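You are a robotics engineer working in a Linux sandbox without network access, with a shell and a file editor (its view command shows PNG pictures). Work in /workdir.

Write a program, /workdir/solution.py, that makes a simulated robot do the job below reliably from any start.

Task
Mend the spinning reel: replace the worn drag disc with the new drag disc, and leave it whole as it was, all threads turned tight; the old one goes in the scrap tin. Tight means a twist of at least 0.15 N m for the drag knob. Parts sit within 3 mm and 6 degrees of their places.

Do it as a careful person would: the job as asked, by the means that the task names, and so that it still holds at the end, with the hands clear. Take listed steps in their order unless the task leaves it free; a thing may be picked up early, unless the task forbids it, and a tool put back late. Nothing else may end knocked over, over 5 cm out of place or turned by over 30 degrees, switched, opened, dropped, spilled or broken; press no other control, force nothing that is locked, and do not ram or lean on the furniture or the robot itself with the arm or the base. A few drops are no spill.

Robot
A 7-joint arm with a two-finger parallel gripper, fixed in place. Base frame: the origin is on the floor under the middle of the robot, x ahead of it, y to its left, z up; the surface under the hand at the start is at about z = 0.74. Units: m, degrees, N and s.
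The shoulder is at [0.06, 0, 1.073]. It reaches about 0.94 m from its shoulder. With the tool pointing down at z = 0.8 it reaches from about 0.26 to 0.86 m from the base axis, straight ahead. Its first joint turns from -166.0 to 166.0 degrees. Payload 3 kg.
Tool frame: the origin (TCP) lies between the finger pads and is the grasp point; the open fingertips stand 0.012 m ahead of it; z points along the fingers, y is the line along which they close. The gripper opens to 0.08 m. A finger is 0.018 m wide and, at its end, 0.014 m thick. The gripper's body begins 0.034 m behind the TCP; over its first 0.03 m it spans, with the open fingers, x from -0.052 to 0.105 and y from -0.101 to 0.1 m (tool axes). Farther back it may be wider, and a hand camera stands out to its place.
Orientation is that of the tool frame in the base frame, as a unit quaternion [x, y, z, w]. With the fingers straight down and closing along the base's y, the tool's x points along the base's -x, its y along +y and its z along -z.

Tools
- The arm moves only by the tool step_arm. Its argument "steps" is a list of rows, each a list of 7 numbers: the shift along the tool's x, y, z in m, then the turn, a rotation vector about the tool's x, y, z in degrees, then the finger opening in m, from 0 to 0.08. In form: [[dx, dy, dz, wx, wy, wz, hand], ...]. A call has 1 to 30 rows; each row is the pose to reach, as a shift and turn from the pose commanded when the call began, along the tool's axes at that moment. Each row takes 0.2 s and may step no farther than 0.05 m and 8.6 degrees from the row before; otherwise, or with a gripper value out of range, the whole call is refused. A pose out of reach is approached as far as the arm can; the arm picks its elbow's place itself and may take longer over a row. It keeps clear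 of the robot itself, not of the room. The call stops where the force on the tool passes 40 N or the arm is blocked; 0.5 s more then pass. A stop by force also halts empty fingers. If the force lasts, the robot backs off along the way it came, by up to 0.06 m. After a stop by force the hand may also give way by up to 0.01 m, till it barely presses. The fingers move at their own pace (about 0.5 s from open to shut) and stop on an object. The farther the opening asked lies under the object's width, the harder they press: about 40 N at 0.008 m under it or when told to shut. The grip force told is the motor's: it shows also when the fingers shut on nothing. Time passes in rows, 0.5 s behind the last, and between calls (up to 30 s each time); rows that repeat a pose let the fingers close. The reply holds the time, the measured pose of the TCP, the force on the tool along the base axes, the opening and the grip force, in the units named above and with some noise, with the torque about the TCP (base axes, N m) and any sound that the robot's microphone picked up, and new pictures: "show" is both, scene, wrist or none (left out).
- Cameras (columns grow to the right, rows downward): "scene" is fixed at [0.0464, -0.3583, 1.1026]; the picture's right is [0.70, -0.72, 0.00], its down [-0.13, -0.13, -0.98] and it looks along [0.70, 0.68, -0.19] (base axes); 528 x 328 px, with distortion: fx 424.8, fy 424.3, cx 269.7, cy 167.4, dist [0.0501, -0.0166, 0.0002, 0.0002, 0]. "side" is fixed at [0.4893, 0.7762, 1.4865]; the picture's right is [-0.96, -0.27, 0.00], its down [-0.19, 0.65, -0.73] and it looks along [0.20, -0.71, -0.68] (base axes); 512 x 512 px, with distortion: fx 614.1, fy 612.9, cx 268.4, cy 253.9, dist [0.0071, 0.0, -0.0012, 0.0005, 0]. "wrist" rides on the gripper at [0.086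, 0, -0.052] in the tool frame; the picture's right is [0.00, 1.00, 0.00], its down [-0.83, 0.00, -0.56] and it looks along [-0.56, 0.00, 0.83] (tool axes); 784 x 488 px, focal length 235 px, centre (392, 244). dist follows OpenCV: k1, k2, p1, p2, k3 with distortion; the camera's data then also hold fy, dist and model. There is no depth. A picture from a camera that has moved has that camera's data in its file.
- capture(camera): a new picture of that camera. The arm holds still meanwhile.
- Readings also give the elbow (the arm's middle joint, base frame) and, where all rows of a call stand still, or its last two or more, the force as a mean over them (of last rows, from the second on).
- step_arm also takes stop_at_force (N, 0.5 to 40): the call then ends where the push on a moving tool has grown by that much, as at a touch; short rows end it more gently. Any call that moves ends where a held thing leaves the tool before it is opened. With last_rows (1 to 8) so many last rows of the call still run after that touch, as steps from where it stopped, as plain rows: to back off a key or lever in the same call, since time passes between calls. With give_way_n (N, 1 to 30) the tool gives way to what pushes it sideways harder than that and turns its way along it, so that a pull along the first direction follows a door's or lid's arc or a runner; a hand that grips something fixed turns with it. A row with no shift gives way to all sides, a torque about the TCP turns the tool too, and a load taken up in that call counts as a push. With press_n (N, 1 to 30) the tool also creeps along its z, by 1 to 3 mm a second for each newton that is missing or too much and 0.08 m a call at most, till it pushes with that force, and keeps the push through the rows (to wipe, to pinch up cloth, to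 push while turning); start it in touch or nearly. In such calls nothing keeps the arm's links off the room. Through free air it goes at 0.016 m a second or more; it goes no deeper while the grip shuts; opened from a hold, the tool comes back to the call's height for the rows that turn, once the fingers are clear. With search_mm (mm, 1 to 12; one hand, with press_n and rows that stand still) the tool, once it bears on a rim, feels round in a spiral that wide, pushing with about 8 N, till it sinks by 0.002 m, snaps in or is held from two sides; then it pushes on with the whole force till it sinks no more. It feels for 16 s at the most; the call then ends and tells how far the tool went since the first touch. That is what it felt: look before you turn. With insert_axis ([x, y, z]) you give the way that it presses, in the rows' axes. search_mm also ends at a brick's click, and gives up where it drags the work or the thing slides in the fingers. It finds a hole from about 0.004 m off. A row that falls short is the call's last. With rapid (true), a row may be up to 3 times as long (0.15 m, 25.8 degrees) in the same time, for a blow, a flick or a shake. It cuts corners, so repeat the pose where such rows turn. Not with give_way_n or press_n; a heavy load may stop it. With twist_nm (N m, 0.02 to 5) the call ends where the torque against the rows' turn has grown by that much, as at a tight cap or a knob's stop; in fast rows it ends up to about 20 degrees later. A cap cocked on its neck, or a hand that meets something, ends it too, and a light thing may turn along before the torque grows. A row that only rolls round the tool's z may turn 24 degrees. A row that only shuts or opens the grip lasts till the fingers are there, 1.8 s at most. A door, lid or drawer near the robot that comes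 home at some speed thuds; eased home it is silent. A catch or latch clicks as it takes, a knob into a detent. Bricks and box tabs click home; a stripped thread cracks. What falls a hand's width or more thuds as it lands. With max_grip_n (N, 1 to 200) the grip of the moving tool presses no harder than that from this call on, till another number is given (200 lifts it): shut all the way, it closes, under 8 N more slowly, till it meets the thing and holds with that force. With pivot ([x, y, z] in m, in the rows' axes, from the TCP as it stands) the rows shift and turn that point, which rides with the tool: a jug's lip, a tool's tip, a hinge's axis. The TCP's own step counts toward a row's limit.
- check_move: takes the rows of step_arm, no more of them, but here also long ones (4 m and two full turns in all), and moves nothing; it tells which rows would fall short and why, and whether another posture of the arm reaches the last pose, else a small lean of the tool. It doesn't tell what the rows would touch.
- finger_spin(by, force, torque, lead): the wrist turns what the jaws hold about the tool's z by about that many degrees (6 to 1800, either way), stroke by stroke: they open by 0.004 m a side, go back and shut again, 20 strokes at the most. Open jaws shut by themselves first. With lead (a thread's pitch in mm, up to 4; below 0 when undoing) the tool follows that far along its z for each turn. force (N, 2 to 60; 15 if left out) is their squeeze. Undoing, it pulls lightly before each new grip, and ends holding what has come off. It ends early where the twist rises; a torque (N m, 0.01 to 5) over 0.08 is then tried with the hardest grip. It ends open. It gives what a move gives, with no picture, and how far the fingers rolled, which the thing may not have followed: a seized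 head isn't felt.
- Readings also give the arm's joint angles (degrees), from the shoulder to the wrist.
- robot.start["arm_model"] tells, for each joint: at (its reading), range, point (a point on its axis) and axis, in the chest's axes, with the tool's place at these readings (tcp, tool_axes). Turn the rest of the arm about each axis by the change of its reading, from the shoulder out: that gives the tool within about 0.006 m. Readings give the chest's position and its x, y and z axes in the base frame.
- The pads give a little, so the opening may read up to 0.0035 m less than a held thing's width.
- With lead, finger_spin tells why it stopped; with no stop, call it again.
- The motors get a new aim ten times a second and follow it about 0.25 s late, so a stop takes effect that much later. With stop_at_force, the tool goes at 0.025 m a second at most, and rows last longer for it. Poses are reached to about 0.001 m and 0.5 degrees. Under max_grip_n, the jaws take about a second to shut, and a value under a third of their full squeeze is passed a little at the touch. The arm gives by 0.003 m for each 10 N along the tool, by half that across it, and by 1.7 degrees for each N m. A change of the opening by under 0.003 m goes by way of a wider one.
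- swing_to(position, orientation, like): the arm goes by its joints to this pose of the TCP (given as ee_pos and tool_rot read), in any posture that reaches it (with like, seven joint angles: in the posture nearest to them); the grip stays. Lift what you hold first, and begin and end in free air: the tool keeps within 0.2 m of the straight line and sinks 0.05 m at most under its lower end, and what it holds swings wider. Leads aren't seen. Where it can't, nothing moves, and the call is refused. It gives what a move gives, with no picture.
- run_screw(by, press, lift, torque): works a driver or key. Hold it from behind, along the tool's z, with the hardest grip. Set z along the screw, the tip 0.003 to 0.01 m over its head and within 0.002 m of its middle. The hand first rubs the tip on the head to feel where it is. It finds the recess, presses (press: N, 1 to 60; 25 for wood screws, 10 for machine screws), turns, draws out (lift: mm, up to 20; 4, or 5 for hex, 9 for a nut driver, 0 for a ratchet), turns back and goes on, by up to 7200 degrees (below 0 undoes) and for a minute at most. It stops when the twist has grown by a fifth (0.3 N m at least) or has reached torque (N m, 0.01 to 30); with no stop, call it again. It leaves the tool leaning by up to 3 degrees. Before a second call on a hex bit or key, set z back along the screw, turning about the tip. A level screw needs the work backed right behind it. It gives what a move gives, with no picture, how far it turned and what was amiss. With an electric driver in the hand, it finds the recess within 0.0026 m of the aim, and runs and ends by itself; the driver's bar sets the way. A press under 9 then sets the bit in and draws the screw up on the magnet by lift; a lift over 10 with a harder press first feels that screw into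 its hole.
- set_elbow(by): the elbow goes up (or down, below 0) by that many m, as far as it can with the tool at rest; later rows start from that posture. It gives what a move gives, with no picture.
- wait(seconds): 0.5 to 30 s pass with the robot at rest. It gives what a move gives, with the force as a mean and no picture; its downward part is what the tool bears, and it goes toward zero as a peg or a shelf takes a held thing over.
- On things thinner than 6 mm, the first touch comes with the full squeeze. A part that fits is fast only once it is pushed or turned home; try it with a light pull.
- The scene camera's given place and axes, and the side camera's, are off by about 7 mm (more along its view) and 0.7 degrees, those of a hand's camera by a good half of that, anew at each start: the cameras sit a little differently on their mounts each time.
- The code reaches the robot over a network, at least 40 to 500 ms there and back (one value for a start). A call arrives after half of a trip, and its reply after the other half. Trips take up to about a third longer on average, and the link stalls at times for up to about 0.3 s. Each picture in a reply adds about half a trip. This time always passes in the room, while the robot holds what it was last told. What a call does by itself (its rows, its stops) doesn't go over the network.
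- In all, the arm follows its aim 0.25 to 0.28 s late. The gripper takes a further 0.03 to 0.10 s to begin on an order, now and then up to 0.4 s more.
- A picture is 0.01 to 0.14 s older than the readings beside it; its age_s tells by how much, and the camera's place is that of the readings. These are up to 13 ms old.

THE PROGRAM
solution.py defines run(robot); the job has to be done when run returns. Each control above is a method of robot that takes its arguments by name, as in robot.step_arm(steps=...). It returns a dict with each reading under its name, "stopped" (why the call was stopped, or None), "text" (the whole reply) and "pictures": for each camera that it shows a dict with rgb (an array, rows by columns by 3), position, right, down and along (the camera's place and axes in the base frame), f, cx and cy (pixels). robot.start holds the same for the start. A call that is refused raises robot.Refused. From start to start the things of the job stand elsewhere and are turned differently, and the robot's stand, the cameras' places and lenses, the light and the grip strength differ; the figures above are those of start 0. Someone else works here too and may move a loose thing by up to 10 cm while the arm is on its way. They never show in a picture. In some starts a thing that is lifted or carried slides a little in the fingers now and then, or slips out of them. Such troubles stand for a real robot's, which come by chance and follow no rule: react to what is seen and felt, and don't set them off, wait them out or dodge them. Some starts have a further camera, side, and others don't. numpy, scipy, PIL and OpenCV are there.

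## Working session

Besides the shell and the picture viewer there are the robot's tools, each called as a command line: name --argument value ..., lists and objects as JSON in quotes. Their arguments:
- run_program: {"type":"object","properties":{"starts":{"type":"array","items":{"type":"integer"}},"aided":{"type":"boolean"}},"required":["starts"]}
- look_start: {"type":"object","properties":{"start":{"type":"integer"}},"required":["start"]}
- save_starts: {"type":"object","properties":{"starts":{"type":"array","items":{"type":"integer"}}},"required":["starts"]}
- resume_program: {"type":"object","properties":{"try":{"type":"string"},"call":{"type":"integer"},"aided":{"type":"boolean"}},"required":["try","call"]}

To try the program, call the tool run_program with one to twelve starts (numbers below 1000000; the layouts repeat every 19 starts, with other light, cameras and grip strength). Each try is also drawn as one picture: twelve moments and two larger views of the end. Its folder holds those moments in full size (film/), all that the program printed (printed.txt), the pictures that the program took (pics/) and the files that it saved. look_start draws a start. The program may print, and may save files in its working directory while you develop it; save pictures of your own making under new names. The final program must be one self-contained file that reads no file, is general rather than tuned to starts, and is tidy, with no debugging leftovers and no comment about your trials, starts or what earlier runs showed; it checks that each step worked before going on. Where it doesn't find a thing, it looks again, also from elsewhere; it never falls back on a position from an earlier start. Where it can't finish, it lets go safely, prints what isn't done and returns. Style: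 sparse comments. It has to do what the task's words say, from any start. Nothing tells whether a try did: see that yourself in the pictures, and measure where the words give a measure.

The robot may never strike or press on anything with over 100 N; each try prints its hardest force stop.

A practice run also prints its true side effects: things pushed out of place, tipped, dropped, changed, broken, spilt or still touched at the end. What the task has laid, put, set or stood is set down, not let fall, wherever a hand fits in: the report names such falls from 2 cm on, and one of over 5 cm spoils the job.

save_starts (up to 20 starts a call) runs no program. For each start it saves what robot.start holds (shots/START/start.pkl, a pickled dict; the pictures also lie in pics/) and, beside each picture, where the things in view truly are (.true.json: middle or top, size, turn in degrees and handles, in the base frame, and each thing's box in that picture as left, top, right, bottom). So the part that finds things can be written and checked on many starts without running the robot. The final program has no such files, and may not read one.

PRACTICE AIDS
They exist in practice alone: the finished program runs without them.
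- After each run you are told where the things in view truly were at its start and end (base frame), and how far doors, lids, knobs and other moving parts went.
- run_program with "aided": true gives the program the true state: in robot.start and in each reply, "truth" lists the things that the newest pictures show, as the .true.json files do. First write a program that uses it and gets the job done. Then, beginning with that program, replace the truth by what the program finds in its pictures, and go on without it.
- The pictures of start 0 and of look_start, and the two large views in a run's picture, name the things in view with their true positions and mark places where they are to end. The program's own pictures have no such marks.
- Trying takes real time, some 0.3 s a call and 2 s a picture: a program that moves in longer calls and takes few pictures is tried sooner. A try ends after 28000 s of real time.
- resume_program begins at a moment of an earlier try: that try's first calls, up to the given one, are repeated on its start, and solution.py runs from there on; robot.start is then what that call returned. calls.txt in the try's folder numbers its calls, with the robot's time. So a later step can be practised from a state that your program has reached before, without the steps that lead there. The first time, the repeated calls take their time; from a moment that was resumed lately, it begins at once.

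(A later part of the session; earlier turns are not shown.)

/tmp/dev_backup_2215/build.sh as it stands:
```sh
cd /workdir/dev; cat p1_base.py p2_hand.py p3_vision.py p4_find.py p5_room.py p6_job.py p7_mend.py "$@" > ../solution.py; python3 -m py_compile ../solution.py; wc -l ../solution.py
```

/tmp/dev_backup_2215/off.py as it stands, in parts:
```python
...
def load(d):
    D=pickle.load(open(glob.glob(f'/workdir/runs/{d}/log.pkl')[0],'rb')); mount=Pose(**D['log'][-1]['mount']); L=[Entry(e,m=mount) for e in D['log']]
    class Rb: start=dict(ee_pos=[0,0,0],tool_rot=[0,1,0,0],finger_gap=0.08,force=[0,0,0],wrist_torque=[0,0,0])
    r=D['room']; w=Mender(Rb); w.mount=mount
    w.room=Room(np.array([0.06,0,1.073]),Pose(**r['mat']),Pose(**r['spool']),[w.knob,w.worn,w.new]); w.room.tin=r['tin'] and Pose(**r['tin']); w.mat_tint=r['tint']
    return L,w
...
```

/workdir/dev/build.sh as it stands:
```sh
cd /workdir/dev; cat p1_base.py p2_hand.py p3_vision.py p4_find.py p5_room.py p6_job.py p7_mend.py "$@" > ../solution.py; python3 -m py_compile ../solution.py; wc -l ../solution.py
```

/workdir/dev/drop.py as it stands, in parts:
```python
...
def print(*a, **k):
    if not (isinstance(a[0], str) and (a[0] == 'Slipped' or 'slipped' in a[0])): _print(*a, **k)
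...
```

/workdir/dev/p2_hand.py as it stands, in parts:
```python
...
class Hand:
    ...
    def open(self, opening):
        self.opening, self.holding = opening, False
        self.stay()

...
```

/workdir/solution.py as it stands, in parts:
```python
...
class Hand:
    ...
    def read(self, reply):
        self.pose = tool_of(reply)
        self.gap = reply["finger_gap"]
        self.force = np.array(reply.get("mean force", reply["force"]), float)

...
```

```bash
cd /workdir/dev; cat p6_job.py
```

```text
class Worker:
    """Looks, travels, picks up and sets down."""

    def __init__(self, robot):
        self.robot, self.hand = robot, Hand(robot)
        self.knob = Part("drag knob", KNOB, (0.5, -0.03, -0.85), 0.023)
        self.worn = Part("worn disc", DISC, (1.2, -0.11, -0.5), 0.006)
        self.new = Part("new disc", DISC, (0.37, 0.0, 0.9), 0.006)
        self.room = self.mount = self.mat_tint = None
        self.load = self.held = self.grasp = None

    def look(self):
        self.hand.wait(0.5)
        picture = self.robot.capture(camera="wrist")["pictures"]["wrist"]
        return View(picture, self.mount, self.hand.pose, self.hand.gap)

    def look_from(self, tool):
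        self.travel(tool)
        return self.look()

    def hand_points(self):
        points = gripper_points(max(self.hand.gap, self.hand.opening))
        return np.vstack([points, self.held(self.load.points[::3])]) if self.hand.holding else points

    def route(self, goal):
        """Waypoints of the shortest way that keeps clear; at worst it leads over everything."""
        start, room, points = self.hand.aim, self.room, self.hand_points()
        needed = min(0.02, 0.9 * room.clearance([start], points), 0.9 * room.clearance([goal], points))

        def over(share, R):
            p = start.p + share * (goal.p - start.p)
            return Pose(at_height(p, max(p[2], room.travel_z)), R)

        def backed(tool):
            return tool.backed(max(room.travel_z - tool.p[2], 0) / -tool.R[2, 2])

        descending = start.p[2] > goal.p[2]
        ways = [[]] + [[over(s, goal.R) if descending else over(1 - s, start.R)] for s in (0.3, 0.6, 1)]
        up, across = over(0, start.R), over(1, goal.R)
        ways += [[up, across], [up, backed(goal)], [backed(start), across]]
        swinging = max(start.R[2, 2], goal.R[2, 2]) > -0.85 and Path(start, goal).angle > 30
        rising = goal.p[2] > start.p[2] + 0.06
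        for way in ways[4 if swinging else 3 if rising else 0:]:
            stops = room.within_reach([start, *way, goal])
            paths = [Path(a, b) for a, b in zip(stops, stops[1:])]
            if all(room.clearance(path.samples(), points) >= needed for path in paths):
                return stops[1:]
        return room.within_reach([start, backed(start), backed(goal), goal])[1:]

    def travel(self, goal):
        for stop in self.route(goal) if self.room else [goal]:
            path = Path(self.hand.aim, stop)
            if (path.length > 0.001 or path.angle > 0.5) and self.hand.move(stop):
                raise Blocked

    def find_mat(self):
        start = self.robot.start
        views = (View(start["pictures"][name]) for name in ("wrist", "scene", "side") if name in start["pictures"])
        sweep = (self.look_from(Pose(turn(UP, a) @ [0.45, 0, 1.15], pointing_down(a))) for a in (0, 45, -45, 90, -90))
        for view in chain(views, sweep):
            mat = find_mat(view)
            if mat:
                yield mat

    def survey(self):
        """Finds the mat and the reel and learns how the hand camera sits."""
        start = self.robot.start
        given = tool_of(start).relative(camera_of(start["pictures"]["wrist"]))
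        self.mount = given
        for rough in self.find_mat():
            heading, ahead = bearing(rough.R[:, 0]), rough.R[:, 0]
            self.mount = Pose(given.p, given.R)
            views = [self.look_from(Pose(rough.p - 0.075 * ahead + 0.3 * UP, pointing_down(heading)))]
            mat = find_mat(views[0])
            spool = mat and find_spool(views[0], mat)
            if not spool:
                continue
            for back, up, yaw, lean in ((0.02, 0.06, 0, 25), (0, 0.07, 80, 0), (0, 0.07, -80, 0), (0, 0.07, 0, 0)):
                views.append(self.look_from(Pose(spool.p - back * ahead + up * UP, pointing_down(heading + yaw, lean))))
            mat, spool, share = calibrate(views, mat, spool)
            if share > 0.6:
                shoulder = np.add(start["chest position"], start["arm_model"]["point"][1])
                self.room = Room(shoulder, mat, Pose(spool.p, mat.R), [self.knob, self.worn, self.new])
                self.mat_tint = tint_within(views[0], mat, box(*np.c_[-MAT_HALF, MAT_HALF], [0]))
                self.room.tin = find_tin(views[0], mat)
                return views
        raise Failed("the reel was not found")

    def overviews(self):
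        """Pictures of the whole place, from one side after the other."""
        for ahead, left, yaw in ((-0.08, 0, 0), (-0.06, 0.12, -50), (-0.06, -0.12, 50), (-0.25, 0, 0),
                                 (0, 0.1, -100), (0, -0.1, 100), (-0.18, 0.25, 0), (-0.18, -0.25, 0)):
            tool = Pose(self.room.mat(np.array([ahead, left, 0.28])), pointing_down(self.room.heading + yaw))
            if self.room.reachable(tool):
                yield self.look_from(tool)

    def locate_spool(self, view):
        spool, share = fit(SPOOL, [view], self.room.spool, (0.002, 0.002, 1e-5, 1e-5, 1e-5, 1e-5))
        if share < 0.5:
            views = self.overviews()
            guesses = (find_spool(view, self.room.mat) for view in views)
            spool = next((guess for guess in guesses if guess), None)
            if not spool:
                raise Failed("the reel was lost from sight")
            views = [self.look_from(Pose(spool.p + 0.07 * UP, pointing_down(self.room.heading + a))) for a in (50, 0)]
            spool, _ = fit(SPOOL, views, spool, (0.004, 0.004, 1e-5, 1e-5, 1e-5, 1e-5), (8, 5, 3, 2))
        if apart(spool.p, self.room.spool.p) > 0.004:
            self.room.home = spool.p
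        for part in self.room.parts:
            if part.pose and self.room.on_shaft(part.pose):
                part.pose = part.pose.shifted(spool.p - self.room.spool.p)
        self.room.spool = spool
        return share >= 0.5

    def locate_tin(self):
        for view in self.overviews():
            tin = find_tin(view, self.room.mat)
            if tin:
                self.room.tin = tin
                return
        raise Failed("the scrap tin was not found")

    def tin_is_there(self, view):
        last, tin = self.room.tin, find_tin(view, self.room.mat)
        if tin:
            self.room.tin = tin
        else:
            self.locate_tin()
        return bool(tin) and apart(tin.p, last.p) < 0.015

    def likeness(self, part, tint):
        off = (tint - self.mat_tint - part.tint) / [0.3, 0.1, 0.75]
        return np.exp(-0.5 * (off ** 2).sum(-1))

    def viewpoints(self, p):
        """Two tool poses that see a place well, from different sides."""
        room, points, options = self.room, self.hand_points(), []
        for yaw in room.heading + np.arange(-90, 181, 30):
            for height in (p[2] + 0.08, p[2] + 0.13, room.travel_z):
                tool = Pose(at_height(p, height) - 0.02 * turn(UP, yaw)[:, 0], pointing_down(yaw))
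                if not room.reachable(tool):
                    tool = tool.shifted(-np.clip(room.stretch(tool) - REACH + 0.01, 0.05, 0.12) * unit(p * FLAT))
                if room.reachable(tool) and room.clearance([tool], points) > 0.02:
                    if room.in_sight(tool(self.mount.p), p):
                        options.append((height + 1e-4 * abs(wrap(yaw - room.heading)), yaw, tool))
                    break
        pairs = [(a[0] + b[0] + 5e-4 * abs(abs(a[1] - b[1]) - 60), a[2], b[2]) for a, b in combinations(options, 2)]
        return min(pairs, key=lambda pair: pair[0])[1:] if pairs else []

    def recognise(self, part, views, p):
        """The part's pose if it lies near p, from pictures taken from different sides."""
        room, model, best, found = self.room, part.model, 0.42, None
        guesses = [pose for _, pose in search(model, views, p, model.rests, [0.024, 0.024, 0.015])]
        for pose in [pose for pose in guesses if room.float_of(part, pose) > -0.007][:7]:
            pose = search(model, views, pose.p, [pose.R], [0.004] * 3)[0][1]
            pose, share = fit(model, views, pose, [0.002] * 3 + [0.15] * 3)
            tint = np.mean([tint_within(view, pose, part.points, 0.5) for view in views], 0)
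            afloat = abs(room.float_of(part, pose)) > 0.004
            score = share + 0.08 * np.log(self.likeness(part, tint) + 1e-6) - 0.15 * afloat
            if score > best:
                best, found = score, self.rested(part, pose)
        return found

    def rested(self, part, pose):
        """Stands a nearly upright part exactly on what lies under it."""
        R = pose.R @ np.diag([1, -1, -1]) if part.model is DISC and pose.R[2, 2] < 0 else pose.R
        z = self.room.floor_z(pose.p) + part.model.height / 2
        if self.room.on_shaft(pose):
            z = self.room.spool.p[2] + part.seat
        if tilt_of(R[:, 2]) < 7 and abs(pose.p[2] - z) < 0.002:
            return Pose(at_height(pose.p, z), turn(UP, bearing(R[:, 0])))
        return Pose(pose.p, R)

    def leads(self, part, least):
        """Places where the part may be: spots that score over least, the top of the spool and the nooks."""
        room = self.room
        tried = [other.pose.p for other in room.parts if other.pose]
        for index, view in enumerate(self.overviews()):
            if index == 0:
                room.tin = find_tin(view, room.mat) or room.tin
                self.locate_spool(view)
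            hidden = [b.outline(view) for b in room.reel() + [room.leaflet()]]
            spots = find_spots(view, lambda tint: self.likeness(part, tint), room.mat.p + 0.003 * UP, hidden)
            fresh = [p for score, p in spots if score > least and all(apart(p, q) > 0.015 for q in tried)][:2]
            tried += fresh
            yield from map(room.over_floor, fresh)
            if index == 0:
                yield room.spool.p + (part.seat + 0.006) * UP
            if index == 1:
                yield from room.nooks()

    def locate(self, part):
        last, part.pose = [part.pose.p] if part.pose else [], None
        for p in chain(last, self.leads(part, 0.5), self.leads(part, 0.2)):
            views = [self.look_from(tool) for tool in self.viewpoints(p)]
            part.pose = self.recognise(part, views, p) if views else None
            if part.pose and apart(part.pose.p, p) > 0.018:
                part.pose = self.recognise(part, views, part.pose.p)
            if part.pose:
                return
        raise Failed(f"the {part.name} was not found")

    def still_there(self, part):
        """Looks again from close by and corrects the part's place."""
        view = self.look()
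        pose = search(part.model, [view], part.pose.p, [part.pose.R], [0.004, 0.004, 0])[0][1]
        lean = 1e-5 if part.upright else 0.05
        pose, share = fit(part.model, [view], pose, (0.002, 0.002, 0.0002, lean, lean, 0.1))
        if share > 0.33:
            part.pose = pose
        return share > 0.33

    def take(self, part, grasp, trusting):
        """Goes to a located part and shuts the fingers on it; tells whether that worked.

        A trusting hand goes on where it cannot see the part from close by.
        """
        hand, planned = self.hand, part.pose
        hand.opening = grasp.opening
        self.travel(grasp.hover)
        for tolerance in (0, 0.0007, 0.002):
            if not self.still_there(part) and not trusting:
                break
            twist = wrap(bearing(part.pose.R[:, 0]) - bearing(planned.R[:, 0]), 180) * (grasp.gaps == RIDGE_GAPS)
            goal = Pose(grasp.tool.p + (part.pose.p - planned.p) * FLAT, turn(UP, twist) @ grasp.tool.R)
            if apart(goal.p, hand.pose.p) < tolerance:
                self.load, self.held = part, hand.pose.relative(part.pose)
                self.held.p[1] = 0
                if hand.grip(*grasp.gaps):
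                    part.pose = None
                    return True
                hand.open(grasp.opening)
                break
            if hand.move(goal, 0.002, stop_at_force=4):
                break
        hand.move(grasp.hover, 0.01)
        return False

    def slide(self, part):
        hand, (tool, shift) = self.hand, self.room.slide(part)
        hand.opening = 0.0
        self.travel(tool.backed(HOVER))
        if hand.move(tool.shifted(-0.004 * UP), 0.002, stop_at_force=3):
            hand.rise(-0.0015, 0.001, free=False)
            hand.move(hand.aim.shifted(shift), 0.003, free=False, stop_at_force=12)
            part.pose = part.pose.shifted((hand.pose.p - tool.p) * FLAT)
        hand.move(hand.aim.backed(HOVER), 0.01)

    def measure_held(self, view):
        """Updates where the load sits in the fingers; it slides mostly along them."""
        tool, model = view.tool, self.load.model
        pose = tool @ self.held
        slides = [fit(model, [view], pose.shifted(d * tool.R[:, 2]), (0.0004, 0.0003, 0.002, 0.01, 0.02, 0.02),
                      (3, 2, 2), tool.R) for d in (0, 0.003, 0.006, 0.009)]
        pose, share = max(slides, key=lambda f: f[1])
        if share > 0.3:
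            self.held = tool.relative(pose)
        return share > 0.3

    def pick(self, part):
        """Ends with the part upright in a hand that points straight down."""
        hand = self.hand
        for _ in range(14):
            if hand.holding:
                if self.grasp.straight:
                    return
                self.set_down(self.grasp.release)
            self.locate(part)
            part.missed = [tool for tool in part.missed if apart(tool.p, part.pose.p) < 0.02]
            grasp = self.grasp = self.room.grasp(part, part.pose)
            if not grasp:
                self.slide(part)
                continue
            on_shaft = self.room.on_shaft(part.pose)
            part.missed.append(grasp.tool)
            if not self.take(part, grasp, trusting=len(part.missed) > 1):
                continue
            part.missed.clear()
            if on_shaft:
                hand.rise(0.027, 0.002, stop_at_force=5)
            else:
                hand.move(hand.aim.backed(HOVER), 0.01)
        raise Failed(f"the {part.name} could not be picked up")

    def resting_pose(self, p, R):
        """The tool pose at which the load, with its middle over p, touches what lies there."""
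        tool = Pose(p - R @ self.held.p, R)
        return tool.shifted((self.room.floor_z(p) - (tool @ self.held)(self.load.points)[:, 2].min()) * UP)

    def lower_and_release(self, rest, opening, slack):
        """Feels the load down from over its place and lets go; tells whether it got within slack of it."""
        hand = self.hand
        body = rest(gripper_points(opening))
        deepest = max((self.room.floor_z(body) + 0.001 - body[:, 2]).max(), -0.003)
        hand.move(rest.shifted((slack + 0.003) * UP), 0.004, stop_at_force=4)
        hand.move(rest.shifted(deepest * UP), 0.001, stop_at_force=2.5)
        arrived = hand.pose.p[2] < rest.p[2] + max(deepest, 0) + slack
        if arrived:
            self.load.pose = hand.pose @ self.held
            hand.open(opening)
        hand.move(hand.aim.backed(HOVER), 0.01)
        return arrived

    def set_down(self, R):
        """Sets the load on a free place of the table in front of the mat.

        A tilted load is laid crosswise, so that the hand can lean either way when it takes it again.
        """
        room, options = self.room, []
        opening = self.hand.gap + 0.018
        points = gripper_points(opening + 0.02)
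        others = [other.pose.p for other in room.parts if other.pose] + ([room.tin.p] if room.tin else [])
        for ahead, left, spin in product((-0.18, -0.22), np.arange(-0.2, 0.21, 0.05), range(0, 360, 45)):
            p = room.mat(np.array([ahead, left, 0]))
            rest = self.resting_pose(p, turn(UP, spin) @ R)
            if room.reachable(rest) and all(apart(p, q) > 0.09 for q in others):
                path, axis = Path(self.hand.aim, rest), (rest @ self.held).R[:, 2] * FLAT
                awkward = (abs(unit(axis) @ unit(p * FLAT)) + (ahead > -0.2)) * (np.linalg.norm(axis) > 0.5)
                options.append((path.length + 5e-4 * path.angle + 0.3 * awkward, rest))
        tried = []
        for _, rest in sorted(options, key=lambda option: option[0]):
            if any(apart(rest.p, q) < 0.06 for q in tried):
                continue
            if nearest(room.obstacles(), room.swept([rest], points)) < 0.02:
                continue
            self.travel(rest.shifted(0.025 * UP))
            if self.lower_and_release(rest, opening, 0.012):
                return
            tried.append(rest.p)
        raise Failed(f"there is no free place for the {self.load.name}")
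```

```bash
cd /workdir/dev; cat p7_mend.py
```

```text
class Mender(Worker):
    """The steps of the job; each tells whether it worked and can be run again."""

    def __init__(self, robot):
        super().__init__(robot)
        self.ridge_yaw = 0.0
        self.thread_length = 0.0
        self.thread_left = 0.0
        self.upset = False

    def seat_of(self, part):
        return self.room.spool.p + part.seat * UP

    def over_reel(self, yaw=0.0):
        return Pose(at_height(self.room.spool.p, self.room.travel_z), pointing_down(self.room.heading + yaw))

    def views_of_reel(self):
        self.locate_spool(self.look_from(self.over_reel()))
        return [self.look_from(self.over_reel(yaw)) for yaw in (60, -10)]

    def see_mounted(self, part, views):
        """Finds a part on the shaft; tells whether it is there."""
        turns = attitudes([0], 10, 180) if part is self.knob else [np.eye(3)]
        pose = search(part.model, views, self.seat_of(part) + 0.003 * UP, turns, [0.001, 0.001, 0.006])[0][1]
        pose, share = fit(part.model, views, pose, (0.001, 0.001, 0.002, 1e-5, 1e-5, 0.1))
        if share > 0.4:
            part.pose = pose
        return share > 0.4

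    def seated(self, part):
        return (self.see_mounted(part, self.views_of_reel())
                and np.linalg.norm(part.pose.p - self.seat_of(part)) < 0.0025)

    def look_round(self):
        views = self.survey()
        if not self.see_mounted(self.knob, views[1:]):
            return False
        self.ridge_yaw = bearing(self.knob.pose.R[:, 0])
        self.worn.pose = Pose(self.seat_of(self.worn), np.eye(3))
        if not self.room.tin:
            self.locate_tin()
        self.locate(self.new)
        return True

    def grip_ridge(self, least):
        """Grips the mounted knob, with the wrist's angle within half a turn above least.

        The grip leans towards the reel's own place, so that the strokes do not walk the reel away.
        """
        hand, room = self.hand, self.room

        def grasp():
            knob, lean = self.knob.pose, np.clip((room.home - room.spool.p) / 2, -0.001, 0.001)
            tool = Pose(at_height(room.spool.p + lean, knob.p[2] + 0.0115), pointing_down(bearing(knob.R[:, 0])))
            return tool if least <= wrist_angle(tool) < least + 180 else Pose(tool.p, turn(UP, 180) @ tool.R)

        hand.opening = 0.046
        if np.linalg.norm(grasp().p - hand.aim.p) < 0.008:
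            back = wrist_angle(grasp()) - wrist_angle(hand.aim)
            if abs(back) > 10:
                hand.roll(back, 23)
            in_place = self.locate_spool(self.look())
        else:
            view = self.look_from(grasp().shifted(0.03 * UP))
            in_place = self.locate_spool(view) and self.see_mounted(self.knob, [view])
        if not in_place or hand.move(grasp(), 0.003, stop_at_force=4):
            raise Blocked
        hand.settle(grasp())
        self.load, self.held = self.knob, hand.pose.relative(self.knob.pose)
        if not hand.grip(*RIDGE_GAPS):
            raise Blocked

    def turn_knob(self, degrees, rate, **options):
        """Returns how far the held knob went and why it stopped."""
        hand, before = self.hand, wrist_angle(self.hand.pose)
        stopped = hand.roll(degrees, rate, PITCH, **options)
        turned = wrist_angle(hand.pose) - before
        self.knob.pose = Pose(self.knob.pose.p + PITCH * turned / 360 * UP, turn(UP, yaw_of(hand.pose.R)))
        return abs(turned), stopped

    def knob_is_fast(self):
        """A light pull; a knob that comes along is left raised."""
        hand, start, height = self.hand, self.hand.aim, self.hand.pose.p[2]
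        for step in (0.0013, 0.0008, 0.0008, 0.0008, 0.0008, 0.0008, 0.0008):
            if hand.pull(step) > 1.8:
                hand.move(start, 0.001, free=False)
                return True
            if hand.pose.p[2] > height + 0.0035:
                break
        self.knob.pose = None
        return False

    def take_knob_off(self):
        hand = self.hand
        if not hand.holding:
            if not self.knob.pose:
                self.locate(self.knob)
            if not self.room.on_shaft(self.knob.pose):
                if self.room.in_the_way(self.knob.pose):
                    self.pick(self.knob)
                    self.set_down(hand.aim.R)
                return True
            self.unscrew()
            hand.rise(0.014, 0.003, stop_at_force=5)
        self.set_down(pointing_down(yaw_of(hand.aim.R)))
        return True

    def unscrew(self):
        hand = self.hand
        for _ in range(40):
            self.grip_ridge(-140)
            angle = wrist_angle(hand.aim)
            turned, _ = self.turn_knob(180 if angle < -70 else 90 - angle, 18 if self.thread_length else 6.5)
            if not self.knob_is_fast():
                return
            self.thread_length += turned
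            hand.open(0.046)
        raise Failed("the drag knob does not come off")

    def scrap_worn_disc(self):
        room, worn = self.room, self.worn
        try:
            self.pick(worn)
        except Failed:
            if worn.pose and room.in_tin(worn.pose):
                return True
            raise
        points, options = gripper_points(0.036), []
        for spin, lean in product(range(0, 360, 45), (0, 15, 28)):
            rest = self.resting_pose(room.tin.p, pointing_down(bearing(room.tin.R[:, 0]) + spin, lean))
            space = nearest(room.reel() + [room.leaflet()], room.swept([rest], points))
            if room.reachable(rest) and space > 0.004:
                cost = 1e-3 * lean - 1e-4 * (spin % 90) + 1e-5 * Path(self.hand.aim, rest).angle - min(space, 0.025)
                options.append((cost, rest))
        if not options:
            raise Failed("the hand does not fit into the scrap tin")
        rest = min(options, key=lambda option: option[0])[1]
        view = self.look_from(rest.shifted(HOVER * UP))
        if not self.tin_is_there(view):
            return False
        self.measure_held(view)
        return (self.lower_and_release(self.resting_pose(room.tin.p, rest.R), 0.036, 0.008)
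                and self.still_there(worn) and self.tin_is_there(self.look()) and room.in_tin(worn.pose))

    def aim_at_shaft(self, R):
        """Holds the load over the shaft and returns the tool pose that would seat it, or None."""
        room, part = self.room, self.load
        for _ in range(3):
            clear = SHAFT_RISE + 0.011 + part.model.height / 2
            view = self.look_from(Pose(room.spool.p + clear * UP - R @ self.held.p, R))
            if self.locate_spool(view) and self.measure_held(view):
                mouth = self.held(np.array([0, 0, -part.model.height / 2]))
                return Pose(self.seat_of(part) - part.model.height / 2 * UP - R @ mouth, R)
        self.set_down(R)
        return None

    def fit_new_disc(self):
        hand, new = self.hand, self.new
        self.pick(new)
        seat = self.aim_at_shaft(pointing_down(self.room.heading))
        if not seat:
            return False
        hand.move(seat.shifted((SHAFT_RISE + 0.003) * UP), 0.001, stop_at_force=3)
        hand.move(seat.shifted(-0.002 * UP), 0.001, stop_at_force=3)
        if hand.pose.p[2] > seat.p[2] + 0.012:
            hand.stay(5, press_n=6, search_mm=4)
        for _ in range(2):
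            height = hand.pose.p[2] - seat.p[2]
            if 0.001 < height < 0.016:
                hand.rise(-height - 0.002, 0.001, stop_at_force=5)
        if hand.pose.p[2] > seat.p[2] + 0.01:
            hand.rise(0.02, 0.002)
            return False
        new.pose = Pose(self.seat_of(new), np.eye(3))
        hand.open(0.044)
        hand.rise(0.03, 0.01)
        return self.seated(new)

    def start_knob(self):
        """Sets the knob on the shaft and turns it until its thread holds."""
        hand, knob = self.hand, self.knob
        self.pick(knob)
        tool = self.over_reel(self.ridge_yaw + 21 - self.room.heading)
        angle = wrist_angle(tool)
        R = turn(UP, np.clip(angle % 180, 40, 140) - angle) @ tool.R
        for offset in np.vstack([np.zeros((2, 3)), ring(0.0013, 0, 6), ring(0.0024, 0, 8)]):
            seat = self.aim_at_shaft(R)
            if not seat:
                return False
            hand.move(seat.shifted(offset + 0.011 * UP), 0.001, stop_at_force=2.5)
            hand.move(seat.shifted(offset + 0.002 * UP), 0.0005, stop_at_force=2.5)
            knob.pose = hand.pose @ self.held
            turned, _ = self.turn_knob(-179, 9, press_n=4)
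            knob.pose = Pose(at_height(self.room.spool.p, (hand.pose @ self.held).p[2]), knob.pose.R)
            if self.knob_is_fast():
                self.thread_left = self.thread_length - turned
                hand.open(0.046)
                return True
            hand.rise(0.008, 0.003)
        return False

    def tighten_knob(self):
        hand, stops = self.hand, 0
        for _ in range(40):
            quick = self.thread_left > 80
            self.grip_ridge(-40 if quick else -60)
            angle = wrist_angle(hand.aim)
            if quick:
                stroke = min(180 if angle > 70 else angle + 90, self.thread_left - 40)
                turned, stopped = self.turn_knob(-stroke, 18, twist_nm=0.4)
            else:
                turned, stopped = self.turn_knob(-70, 2.4, twist_nm=0.2 if stops else TIGHT)
            self.thread_left = 0 if stopped else self.thread_left - turned
            hand.open(0.046)
            if stops and stopped and turned < 12:
                hand.rise(0.03, 0.01)
                return self.seated(self.knob)
            stops = bool(stopped) and not quick
        raise Failed("the drag knob does not get tight")

    def recover(self):
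        hand = self.hand
        hand.wait(2)
        if not hand.holding or self.load.pose:
            hand.open(max(hand.gap + 0.008, 0.036))
        hand.move(hand.aim.backed(0.03), 0.01, stop_at_force=6)
        self.upset = False

    def persist(self, step, tries=8):
        for _ in range(tries):
            try:
                if self.upset:
                    self.recover()
                if step():
                    return
            except Slipped:
                print(f"The {self.load.name} slipped from the fingers; looking for it.")
                self.upset, self.load.pose = True, None
            except Blocked:
                print("The hand did not get where it was meant to; trying again.")
                self.upset = True
        raise Failed("it did not work in several tries")

    def withdraw(self):
        room = self.room
        if self.hand.holding:
            self.set_down(pointing_down(yaw_of(self.hand.aim.R)))
        if room:
            self.travel(Pose(room.mat(np.array([-0.2, 0, 0.33])), pointing_down(room.heading)))
        return True


def run(robot):
    mender = Mender(robot)
    steps = [("find the reel and its parts", mender.look_round),
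             ("take the drag knob off", mender.take_knob_off),
             ("put the worn disc in the scrap tin", mender.scrap_worn_disc),
             ("fit the new disc", mender.fit_new_disc),
             ("put the drag knob back", mender.start_knob),
             ("turn the drag knob tight", mender.tighten_knob)]
    for index, (_, step) in enumerate(steps):
        try:
            mender.persist(step)
        except (Failed, robot.Refused) as reason:
            print(f"Stopped: {reason}. Not done: {'; '.join(name for name, _ in steps[index:])}.")
            break
    else:
        print("The new disc is fitted, the drag knob is tight and the worn disc lies in the scrap tin.")
    try:
        mender.persist(mender.withdraw, tries=3)
    except (Failed, robot.Refused) as reason:
        print(f"The hand could not withdraw: {reason}.")
```

```bash
cd /workdir/dev; cat p3_vision.py p4_find.py
```

```text
def ring(radius, z, n=48):
    a = np.linspace(0, 2 * np.pi, n, endpoint=False)
    return np.c_[radius * np.cos(a), radius * np.sin(a), np.full(n, z)]


def drum(radius, z0, z1):
    return np.vstack([ring(radius, z0), ring(radius, z1)])


def box(x, y, z):
    return np.array([[a, b, c] for a in x for b in y for c in z], float)


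def attitudes(tilts, step, span=360, spin=0):
    return [turn(UP, yaw) @ turn([1, 0, 0], tilt) @ turn(UP, spin) for tilt in tilts for yaw in range(0, span, step)]


def camera_of(picture):
    axes = np.array([picture[k] for k in ("right", "down", "along")], float).T
    return Pose(np.array(picture["position"], float), Rotation.from_matrix(axes).as_matrix())


class View:
    """A picture with its camera; mount is the hand camera's pose on the tool."""

    def __init__(self, picture, mount=None, tool=None, gap=0.0):
        self.rgb = np.asarray(picture["rgb"], np.float32)
        self.given = camera_of(picture)
        self.focal = np.array([picture["f"], picture.get("fy", picture["f"])])
        self.middle = np.array([picture["cx"], picture["cy"]]) - 0.5
        self.radial = picture.get("dist", [0, 0])[:2]
        self.size = np.array(self.rgb.shape[1::-1])
        self.mount, self.tool, self.gap = mount, tool, gap
        self.cache = {}

    @property
    def camera(self):
        return self.tool @ self.mount if self.tool else self.given

    def project(self, points):
        q = self.camera.local(points)
        xy = q[..., :2] / np.maximum(q[..., 2:], 1e-3)
        r2 = np.minimum((xy ** 2).sum(-1, keepdims=True), 1.0)
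        return xy * (1 + self.radial[0] * r2 + self.radial[1] * r2 ** 2) * self.focal + self.middle

    def inside(self, uv, margin=3):
        return ((uv >= margin) & (uv < self.size - 1 - margin)).all(-1)

    def channel(self, name):
        if name not in self.cache:
            r, g, b = np.moveaxis(self.rgb, 2, 0)
            self.cache[name] = {"blue": lambda: (b - r)[..., None],
                                "green": lambda: (g - (r + b) / 2)[..., None],
                                "colour": lambda: np.sqrt(self.rgb + 4) * 10}[name]()
        return self.cache[name]

    def fingers(self):
        """Picture outlines of the gripper."""
        if self.tool is None:
            return []
        solids = [box([-0.02, 0.016], [-0.1, 0.1], [-0.04, -0.034])]
        for side in (-1, 1):
            y = side * (self.gap / 2 + np.array([0, 0.015, 0.008, 0.028]))
            solids.append(box([-0.0095, 0.0095], y[:2], [-0.009, 0.0125]))
            solids.append(np.vstack([box([-0.0095, 0.0095], y[:2], [-0.005]), box([-0.012, 0.012], y[2:], [-0.034])]))
        return [hull(self.project(self.tool(s)))[1] for s in solids]


def hull(uv):
    order = cv2.convexHull(uv.astype(np.float32), returnPoints=False)[:, 0]
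    return order, uv[order]


def outward(polygon):
    sides = np.roll(polygon, -1, 0) - polygon
    lengths = np.maximum(np.linalg.norm(sides, axis=1), 1e-9)
    return np.c_[sides[:, 1], -sides[:, 0]] / lengths[:, None], lengths


def beyond(uv, polygon):
    """How far pixels lie outside a convex polygon."""
    normals, _ = outward(polygon)
    return (uv @ normals.T - (polygon * normals).sum(1)).max(1)


@dataclass
class Edges:
    """Points on a thing's edges, their picture normals and the sign of the outward change (0: any)."""
    points: np.ndarray
    normals: np.ndarray
    signs: np.ndarray

    def only(self, keep):
        return Edges(self.points[keep], self.normals[keep], self.signs[keep])

    @staticmethod
    def join(parts):
        return Edges(*(np.concatenate([getattr(e, k) for e in parts]) for k in ("points", "normals", "signs")))


def rim(view, pose, solid, sign, spacing=1.5):
    """The outline of a convex solid, and its polygon in the picture."""
    order, polygon = hull(view.project(pose(solid)))
    normals, lengths = outward(polygon)
    ends = np.r_[0, np.cumsum(lengths)]
    along = np.linspace(0, ends[-1], int(np.clip(ends[-1] / spacing, 8, 600)), endpoint=False)
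    side = np.searchsorted(ends, along, side="right") - 1
    share = ((along - ends[side]) / lengths[side])[:, None]
    points = solid[order[side]] * (1 - share) + solid[np.roll(order, -1)[side]] * share
    return Edges(points, normals[side], np.full(len(side), float(sign))), polygon


def clear_of(view, pose, edges, polygons, margin):
    uv = view.project(pose(edges.points))
    keep = view.inside(uv)
    for polygon in polygons:
        keep &= beyond(uv, polygon) > margin
    return edges.only(keep)


def seek(view, channel, uv, edges, reach):
    """The subpixel offset and strength of the best edge along each normal."""
    steps = np.arange(-reach - 1.5, reach + 1.51, 0.5)
    at = uv[:, None] + steps[None, :, None] * edges.normals[:, None]
    image = view.channel(channel)
    profile = np.stack([map_coordinates(image[..., c], [at[..., 1], at[..., 0]], order=1, mode="nearest")
                        for c in range(image.shape[2])], -1)
    slope = (profile[:, 4:] + profile[:, 3:-1] - profile[:, 1:-3] - profile[:, :-4]) / 3
    signs = edges.signs[:, None]
    strength = np.where(signs == 0, np.sqrt((slope ** 2).mean(-1)), signs * slope.mean(-1))
    steps = steps[2:-2]
    left, mid, right = strength[:, :-2], strength[:, 1:-1], strength[:, 2:]
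    peaks = np.where((mid >= left) & (mid >= right), np.maximum(mid, 0), 0)
    best = (np.sqrt(peaks) * np.exp(-0.5 * (steps[1:-1] / reach) ** 2)).argmax(1)
    rows = np.arange(len(uv))
    a, b, c = left[rows, best], mid[rows, best], right[rows, best]
    shift = np.clip(0.5 * (c - a) / np.maximum(2 * b - a - c, 1e-6), -0.5, 0.5)
    return steps[1:-1][best] + 0.5 * shift, peaks[rows, best]


def align(cues, place, sigma, reaches):
    """Finds the changes that lay model edges on the pictures' edges.

    cues are (view, model) pairs, place(d) gives each cue's pose, sigma says how large each change may be.
    Returns the changes and the share of each cue's edges that was found.
    """
    x = np.zeros(len(sigma))
    shares = [0.0] * len(cues)
    for reach in reaches:
        marks = []
        for i, ((view, model), pose) in enumerate(zip(cues, place(x * sigma))):
            edges = model.edges(view, pose)
            uv = view.project(pose(edges.points))
            offset, strength = seek(view, model.channel, uv, edges, reach)
            weight = np.clip((strength - 1.5) / 6, 0, 1)
            marks.append((edges, uv + offset[:, None] * edges.normals, weight))
            shares[i] = float((weight * (np.abs(offset) < 1)).sum() / max(len(offset), 20))
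        scale = max(0.4, reach / 4)

        def misfit(x):
            out = [x]
            for (view, _), pose, (edges, found, weight) in zip(cues, place(x * sigma), marks):
                e = ((view.project(pose(edges.points)) - found) * edges.normals).sum(1) / scale
                out.append(0.6 * weight * np.sign(e) * np.sqrt(np.log1p(e ** 2)))
            return np.concatenate(out)

        x = least_squares(misfit, x, diff_step=None, method="lm", max_nfev=8 * (len(x) + 1)).x
    return x * sigma, shares


class Mat:
    """Origin: the middle of its top; x across it, away from the robot."""
    channel = "blue"
    half = MAT_HALF - 0.0003
    top = box([-half[0], half[0]], [-half[1], half[1]], [-0.0007])

    def edges(self, view, pose):
        edges, _ = rim(view, pose, self.top, -1, spacing=4)
        outer = np.abs(edges.points[:, :2]) > self.half - 1e-6
        eye = pose.local(view.camera.p)[:2]
        flank_seen = (outer & (eye * np.sign(edges.points[:, :2]) > MAT_HALF)).any(1)
        return clear_of(view, pose, edges.only(~flank_seen), view.fingers(), 8)


class Spool:
    """The green line wound on it. Origin: the middle of the spool's top."""
    channel = "green"
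    lip = drum(0.0228, -0.0046, -0.002)
    line = drum(0.0213, -0.023, -0.004)

    def edges(self, view, pose):
        lip, lip_polygon = rim(view, pose, self.lip, 1)
        line, line_polygon = rim(view, pose, self.line, -1)
        lip = lip.only(beyond(view.project(pose(lip.points)), line_polygon) < -2)
        both = Edges.join([lip, clear_of(view, pose, line, [lip_polygon], 2)])
        return clear_of(view, pose, both, view.fingers(), 3)


class Disc:
    """Three washers with two dark grooves between them. Origin: its middle; z along its hole."""
    channel = "colour"
    radius, height = 0.014, 0.012
    body = drum(radius, -height / 2, height / 2)
    face, hole = ring(radius, 0.006), ring(0.0033, 0.006, 24)
    grooves = [(ring(0.014, z), sign) for z, sign in ((0.0036, -1), (0.0012, 1), (-0.0012, -1), (-0.0036, 1))]
    solids = [body]
    rests = [np.eye(3)] + attitudes([15, 30, 50, 70], 30) + attitudes([90], 12, 180)

    def edges(self, view, pose):
        flip = np.array([1, 1, 1 if pose.local(view.camera.p)[2] > 0 else -1])
        parts = [rim(view, pose, self.body, 0)[0], rim(view, pose, self.hole * flip, 0, spacing=1.0)[0]]
        for line, sign in [(self.face, 0)] + self.grooves:
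            edges, _ = rim(view, pose, line * flip, sign, spacing=3.0)
            towards = pose.local(view.camera.p) - edges.points
            facing = (towards[:, :2] * edges.points[:, :2]).sum(1) / np.linalg.norm(towards, axis=1) / self.radius
            parts.append(edges.only(facing > 0.3))
        return clear_of(view, pose, Edges.join(parts), view.fingers(), 1)


class Knob:
    """A round foot with a flat ridge along x. Origin: its middle; z up its thread."""
    channel = "colour"
    radius, height = 0.017, 0.022
    foot = np.vstack([ring(0.0152, -0.011), drum(0.0168, -0.0093, -0.0048), ring(0.0152, -0.0031)])
    ridge = np.vstack([c + np.vstack([drum(0.0018, -0.003, 0.0088)[::4], ring(0.0013, 0.01, 12), ring(0, 0.0105, 1)])
                       for c in box([-0.0147, 0.0147], [-0.0037, 0.0037], [0])])
    solids = [foot, ridge]
    rests = (attitudes([0, 180], 15, 180) + attitudes([65, 100, 122], 15) + attitudes([90], 15, spin=90)
             + [R for spin in (0, 45, 90, 135) for R in attitudes([22], 45, spin=spin)])

    def edges(self, view, pose):
        foot, foot_polygon = rim(view, pose, self.foot, 1)
        ridge, ridge_polygon = rim(view, pose, self.ridge, 1)
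        both = [clear_of(view, pose, foot, [ridge_polygon], 1), clear_of(view, pose, ridge, [foot_polygon], 1)]
        return clear_of(view, pose, Edges.join(both), view.fingers(), 1)


MAT, SPOOL, DISC, KNOB = Mat(), Spool(), Disc(), Knob()


def calibrate(views, mat, spool):
    """Fits the hand camera's mount, the mat and the spool to views from several sides."""
    mount = views[0].mount
    first = Pose(mount.p, mount.R)

    def place(d):
        moved = first.nudged(d, first.R)
        mount.p, mount.R = moved.p, moved.R
        return [mat.nudged(np.r_[d[6:9], 0, 0, d[9]], np.eye(3)),
                spool.nudged(np.r_[d[10:12], d[8], 0, 0, 0], np.eye(3))] * len(views)

    sigma = np.r_[[0.004] * 3, [0.008] * 3, 0.01, 0.01, 0.0005, 0.03, 0.01, 0.01]
    d, shares = align([(v, m) for v in views for m in (MAT, SPOOL)], place, sigma, (12, 8, 5, 3, 2, 2))
    return *place(d)[:2], min(np.mean(shares[0::2]), np.mean(shares[1::2]))


def fit(model, views, pose, sigma, reaches=(4, 3, 2, 2), frame=np.eye(3)):
    """Refines a pose; sigma bounds its three shifts (m) and three turns (radians) along the frame's axes."""
    d, shares = align([(v, model) for v in views], lambda d: [pose.nudged(d, frame)] * len(views),
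                      np.array(sigma, float), reaches)
    return pose.nudged(d, frame), float(np.mean(shares))


def top_down(view, image, middle, reach, cell):
    """Lays a picture on the level plane through middle. Returns the cells' places, values and which are seen."""
    steps = np.arange(-reach, reach, cell)
    grid = middle + np.stack(np.broadcast_arrays(steps[None], steps[:, None], 0.0), -1)
    uv = view.project(grid).astype(np.float32)
    seen = view.inside(uv) & (view.camera.local(grid)[..., 2] > 0.02)
    for polygon in view.fingers():
        seen &= ~covered(view, [polygon], uv)
    return grid, cv2.remap(image.astype(np.float32), uv, None, cv2.INTER_LINEAR), seen


def covered(view, polygons, uv):
    mask = np.zeros(view.rgb.shape[:2], np.uint8)
    for polygon in polygons:
        cv2.fillConvexPoly(mask, np.round(np.clip(polygon, -5000, 5000)).astype(np.int32), 1)
    return cv2.remap(mask, uv, None, cv2.INTER_NEAREST) > 0


def find_rectangle(view, mask, middle, reach, half, cell):
    """The pose of a level rectangle that the mask fills, with x away from the robot, and how well it does."""
    grid, plan, seen = top_down(view, mask, middle, reach, cell)
    n = int(1.3 * np.hypot(*half) / cell)
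    offsets = np.stack(np.meshgrid(*[np.arange(-n, n + 1) * cell] * 2), -1)
    best, pose = -np.inf, None
    for heading in range(0, 180, 3):
        out = (np.abs(offsets @ turn(UP, heading)[:2, :2]) - half).max(-1)
        inner, band = out < 0, (out >= 0) & (out < half[0] / 4)
        score = cv2.filter2D(plan * seen, -1, inner / inner.sum() - band / band.sum(), borderType=cv2.BORDER_CONSTANT)
        if score.max() > best:
            best, p = score.max(), grid[np.unravel_index(score.argmax(), score.shape)]
            pose = Pose(p, turn(UP, bearing(p) + wrap(heading - bearing(p), 180)))
    return pose, float(best)


def find_mat(view):
    r, g, b = np.moveaxis(cv2.blur(view.rgb, (3, 3)), 2, 0)
    blue = (b > 1.05 * r + 2) & (b > 0.92 * g)
    pose, score = find_rectangle(view, blue, np.array([0.3, 0, MAT_Z]), 0.9, MAT_HALF, 0.005)
    return pose if score > 0.4 else None


def find_tin(view, mat):
    r, g, b = np.moveaxis(view.rgb, 2, 0)
    red = (r > 1.6 * g + 5) & (r - g > 4 * (g - b))
    pose, score = find_rectangle(view, red, mat.p + 0.012 * UP, 0.35, np.full(2, TIN_HALF), 0.0025)
    return Pose(at_height(pose.p, mat.p[2]), pose.R) if score > 0.55 else None


def find_spool(view, mat):
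    r, g, b = np.moveaxis(view.rgb, 2, 0)
    green = (g > 1.1 * r + 3) & (g > 1.3 * b + 3)
    grid, plan, seen = top_down(view, green, mat.p + (SPOOL_RISE - 0.013) * UP, 0.2, 0.002)
    on_mat = (np.abs(mat.local(grid)[..., :2]) < MAT_HALF).all(-1)
    score = cv2.GaussianBlur(plan * (seen & on_mat), None, 4)
    if score.max() < 0.15:
        return None
    flank = grid[np.unravel_index(score.argmax(), score.shape)]
    guess = flank + 0.02 * unit((flank - view.camera.p) * FLAT) + 0.013 * UP
    return search(SPOOL, [view], guess, [mat.R], [0.015, 0.015, 0])[0][1]


def edge_maps(view, channel):
    """How clearly an edge shows at each pixel: rising along each of 16 ways, then of either sign."""
    key = channel + " edges"
    if key not in view.cache:
        image = cv2.GaussianBlur(view.channel(channel), None, 0.8).reshape(*view.rgb.shape[:2], -1)
        dy, dx = np.gradient(2 * image, axis=(0, 1))
        maps = view.cache[key] = np.zeros((32, *(view.size[::-1] + 2 * PAD)), np.uint8)
        for way, (x, y, _) in enumerate(ring(1, 0, 16).tolist()):
            slope, across = x * dx + y * dy, np.sqrt(((x * dy - y * dx) ** 2).mean(-1))
            for index, along in ((way, slope.mean(-1)), (way + 16, np.sqrt((slope ** 2).mean(-1)))):
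                clarity = np.clip((along - 1.5) / 6, 0, 1) * np.clip(1.3 - 2 * across / np.maximum(along, 1), 0, 1)
                maps[index, PAD:-PAD, PAD:-PAD] = 255 * clarity
    return view.cache[key]


def search(model, views, middle, turns, spread):
    """Tries each orientation at all places near middle. Returns (score, pose) for each, the best first."""
    axes = [np.arange(-s, s + 1e-6, 0.001) for s in spread]
    places = middle + np.stack(np.meshgrid(*axes), -1).reshape(-1, 3)
    shifts = [np.round(v.project(places) - v.project(middle)).astype(int).clip(-PAD, PAD) for v in views]
    found = []
    for R in turns:
        pose, total = Pose(middle, R), np.zeros(len(places))
        for view, shift in zip(views, shifts):
            edges = model.edges(view, pose)
            low = shift.min(0)
            windows = sliding_window_view(edge_maps(view, model.channel), np.ptp(shift, axis=0)[::-1] + 1, (1, 2))
            u, v = (np.round(view.project(pose(edges.points))).astype(int) + low + PAD).T
            way = np.round(np.arctan2(edges.normals[:, 1], edges.normals[:, 0]) * 8 / np.pi).astype(int)
            way = (way + 8 * (edges.signs < 0)) % 16 + 16 * (edges.signs == 0)
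            score = windows[way, v, u].sum(0) / 255 / max(len(u), 20)
            total += score[shift[:, 1] - low[1], shift[:, 0] - low[0]] / len(views)
        found.append((total.max(), Pose(places[total.argmax()], R)))
    return sorted(found, key=lambda f: -f[0])


def tints(rgb):
    """Warmth, greenness and brightness, as logarithms."""
    r, g, b = np.moveaxis(np.log(rgb + 6), -1, 0)
    return np.stack([r - b, g - (r + b) / 2, (r + g + b) / 3], -1)


def tint_within(view, pose, solid, shade=0.0):
    """The median tint inside a solid's outline, leaving out the darkest share."""
    mask = np.zeros(view.rgb.shape[:2], np.uint8)
    cv2.fillConvexPoly(mask, np.round(hull(view.project(pose(solid)))[1]).astype(np.int32), 1)
    if not mask.any():
        return np.full(3, 9.0)
    values = tints(view.rgb[mask > 0])
    return np.median(values[values[:, 2] >= np.quantile(values[:, 2], shade)], 0)


def find_spots(view, likeness, middle, hidden):
    """Places where something of a part's size and colour stands out, as (score, place), the best first."""
    cell = 0.002
    grid, plan, seen = top_down(view, view.rgb, middle, 0.55, cell)
    seen &= ~covered(view, hidden, view.project(grid).astype(np.float32))
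    seen &= np.linalg.norm(grid - view.camera.p, axis=-1) < 0.55
    plan = tints(cv2.medianBlur(plan.astype(np.uint8), 7).astype(np.float32))
    around = (np.roll(plan, way, (0, 1)) for way in np.round(ring(0.036 / cell, 0, 16)[:, :2]).astype(int))
    differences = np.sort([np.linalg.norm((plan - other) * np.float32([2, 5, 1]), axis=-1) for other in around], 0)
    score = cv2.GaussianBlur(np.minimum(differences[1:4].mean(0), 1) * likeness(plan) * seen, None, 0.005 / cell)
    peaks = (score == cv2.dilate(score, np.ones((17, 17)))) & (score > 0.1)
    return sorted(zip(score[peaks], grid[peaks]), key=lambda s: -s[0])
```

```bash
cd /workdir; ls runs | tail -30; grep -h -i "joint 4" runs/036_start6/steps.txt | head -10 | cut -c1-400; python3 - <<'E'
import pickle,glob
s=pickle.load(open(sorted(glob.glob('/workdir/shots/*/start.pkl'))[0],'rb'))
print(s['arm_model']); print(s['chest position'])
E
```

```text
029_start104
029_start105
029_start106
029_start107
030_start100
030_start102
030_start104
030_start106
032_start104
033_start11
033_start12
033_start15
033_start3
033_start8
033_start9
034_start12
034_start15
034_start16
034_start28
034_start3
034_start9
035_start12
036_start11
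036_start15
036_start16
036_start17
036_start4
036_start5
036_start6
036_start9
 1111       REACH row 11 (row 11: joint 4 at its end (1 is at the shoulder); short by 0.003 m and 3.0 degree [-44.8, -63.8, 93.2, 173.8, 90.0, 63.8, -33.8]
 1124       REACH row 6 (row 6: joint 4 at its end (1 is at the shoulder); short by 0.003 m and 7.0 degrees) [-52.3, -63.1, 93.3, 173.8, 90.2, 63.1, -6.3]
 1132       REACH row 2 (row 2: joint 4 at its end (1 is at the shoulder); short by 0.013 m and 0.0 degrees) [-51.3, -69.5, 92.7, 173.7, 89.8, 69.7, -5.3]
 1404       REACH row 7 (row 7: joint 4 at its end (1 is at the shoulder); short by 0.004 m and 7.0 degrees) [-50.6, -69.7, 94.6, 173.7, 92.3, 69.4, -13.7]
 1412       REACH row 2 (row 2: joint 4 at its end (1 is at the shoulder); short by 0.009 m and 0.0 degrees) [-49.6, -78.2, 93.5, 173.9, 92.2, 78.0, -13.0]
{'at': [28.89, -37.13, 2.74, 145.88, 1.74, 71.21, 30.51], 'range': [[-164.0, 164.0], [-99.0, 99.0], [-164.0, 164.0], [6.0, 174.0], [-164.0, 164.0], [-33.0, 179.0], [-209.0, 119.0]], 'point': [[0.06, 0.0, 0.0], [0.06, 0.0, 0.0], [-0.107, -0.0921, 0.2519], [-0.0514, -0.057, 0.3017], [0.2834, 0.1433, 0.2562], [0.2834, 0.1433, 0.2562], [0.3593, 0.1879, 0.1492]], 'axis': [[0.0, 0.0, 1.0], [-0.4831, 0.8756, 0.0], [-0.5285, -0.2916, 0.7973], [-0.5159, 0.8562, -0.0288], [0.8157, 0.4807, -0.3219], [-0.5077, 0.8615, -0.0001], [0.0002, 0.0, -1.0]], 'slides': [False, False, False, False, False, False, False], 'tcp': [0.3593, 0.1879, 0.0492], 'tool_axes': [[-1.0, -0.0001, -0.0002], [-0.0001, 1.0, 0.0], [0.0002, 0.0, -1.0]]}
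[0.0001, -0.0001, 1.0729]
```

```bash
cd /workdir/dev; bash build.sh; cp ../solution.py final_v2.py; python3 - <<'E'
import ast,re
src=open('/workdir/solution.py').read()
t=ast.parse(src)
names=set()
for n in ast.walk(t):
    if isinstance(n,(ast.FunctionDef,ast.ClassDef)): names.add(n.name)
    if isinstance(n,ast.Assign):
        for x in n.targets:
            for y in ast.walk(x):
                if isinstance(y,ast.Name): names.add(y.id)
                if isinstance(y,ast.Attribute): names.add(y.attr)
for n in sorted(names):
    if len(re.findall(r'\b'+n+r'\b',src))<2: print('unused',n)
E
python3 -m pyflakes ../solution.py 2>&1 | head; grep -n "open(\|truth\|debug" ../solution.py | grep -v "hand.open\|def open"
```

```text
1503 ../solution.py
unused __call__
unused __matmul__
python3.13: No module named pyflakes
```

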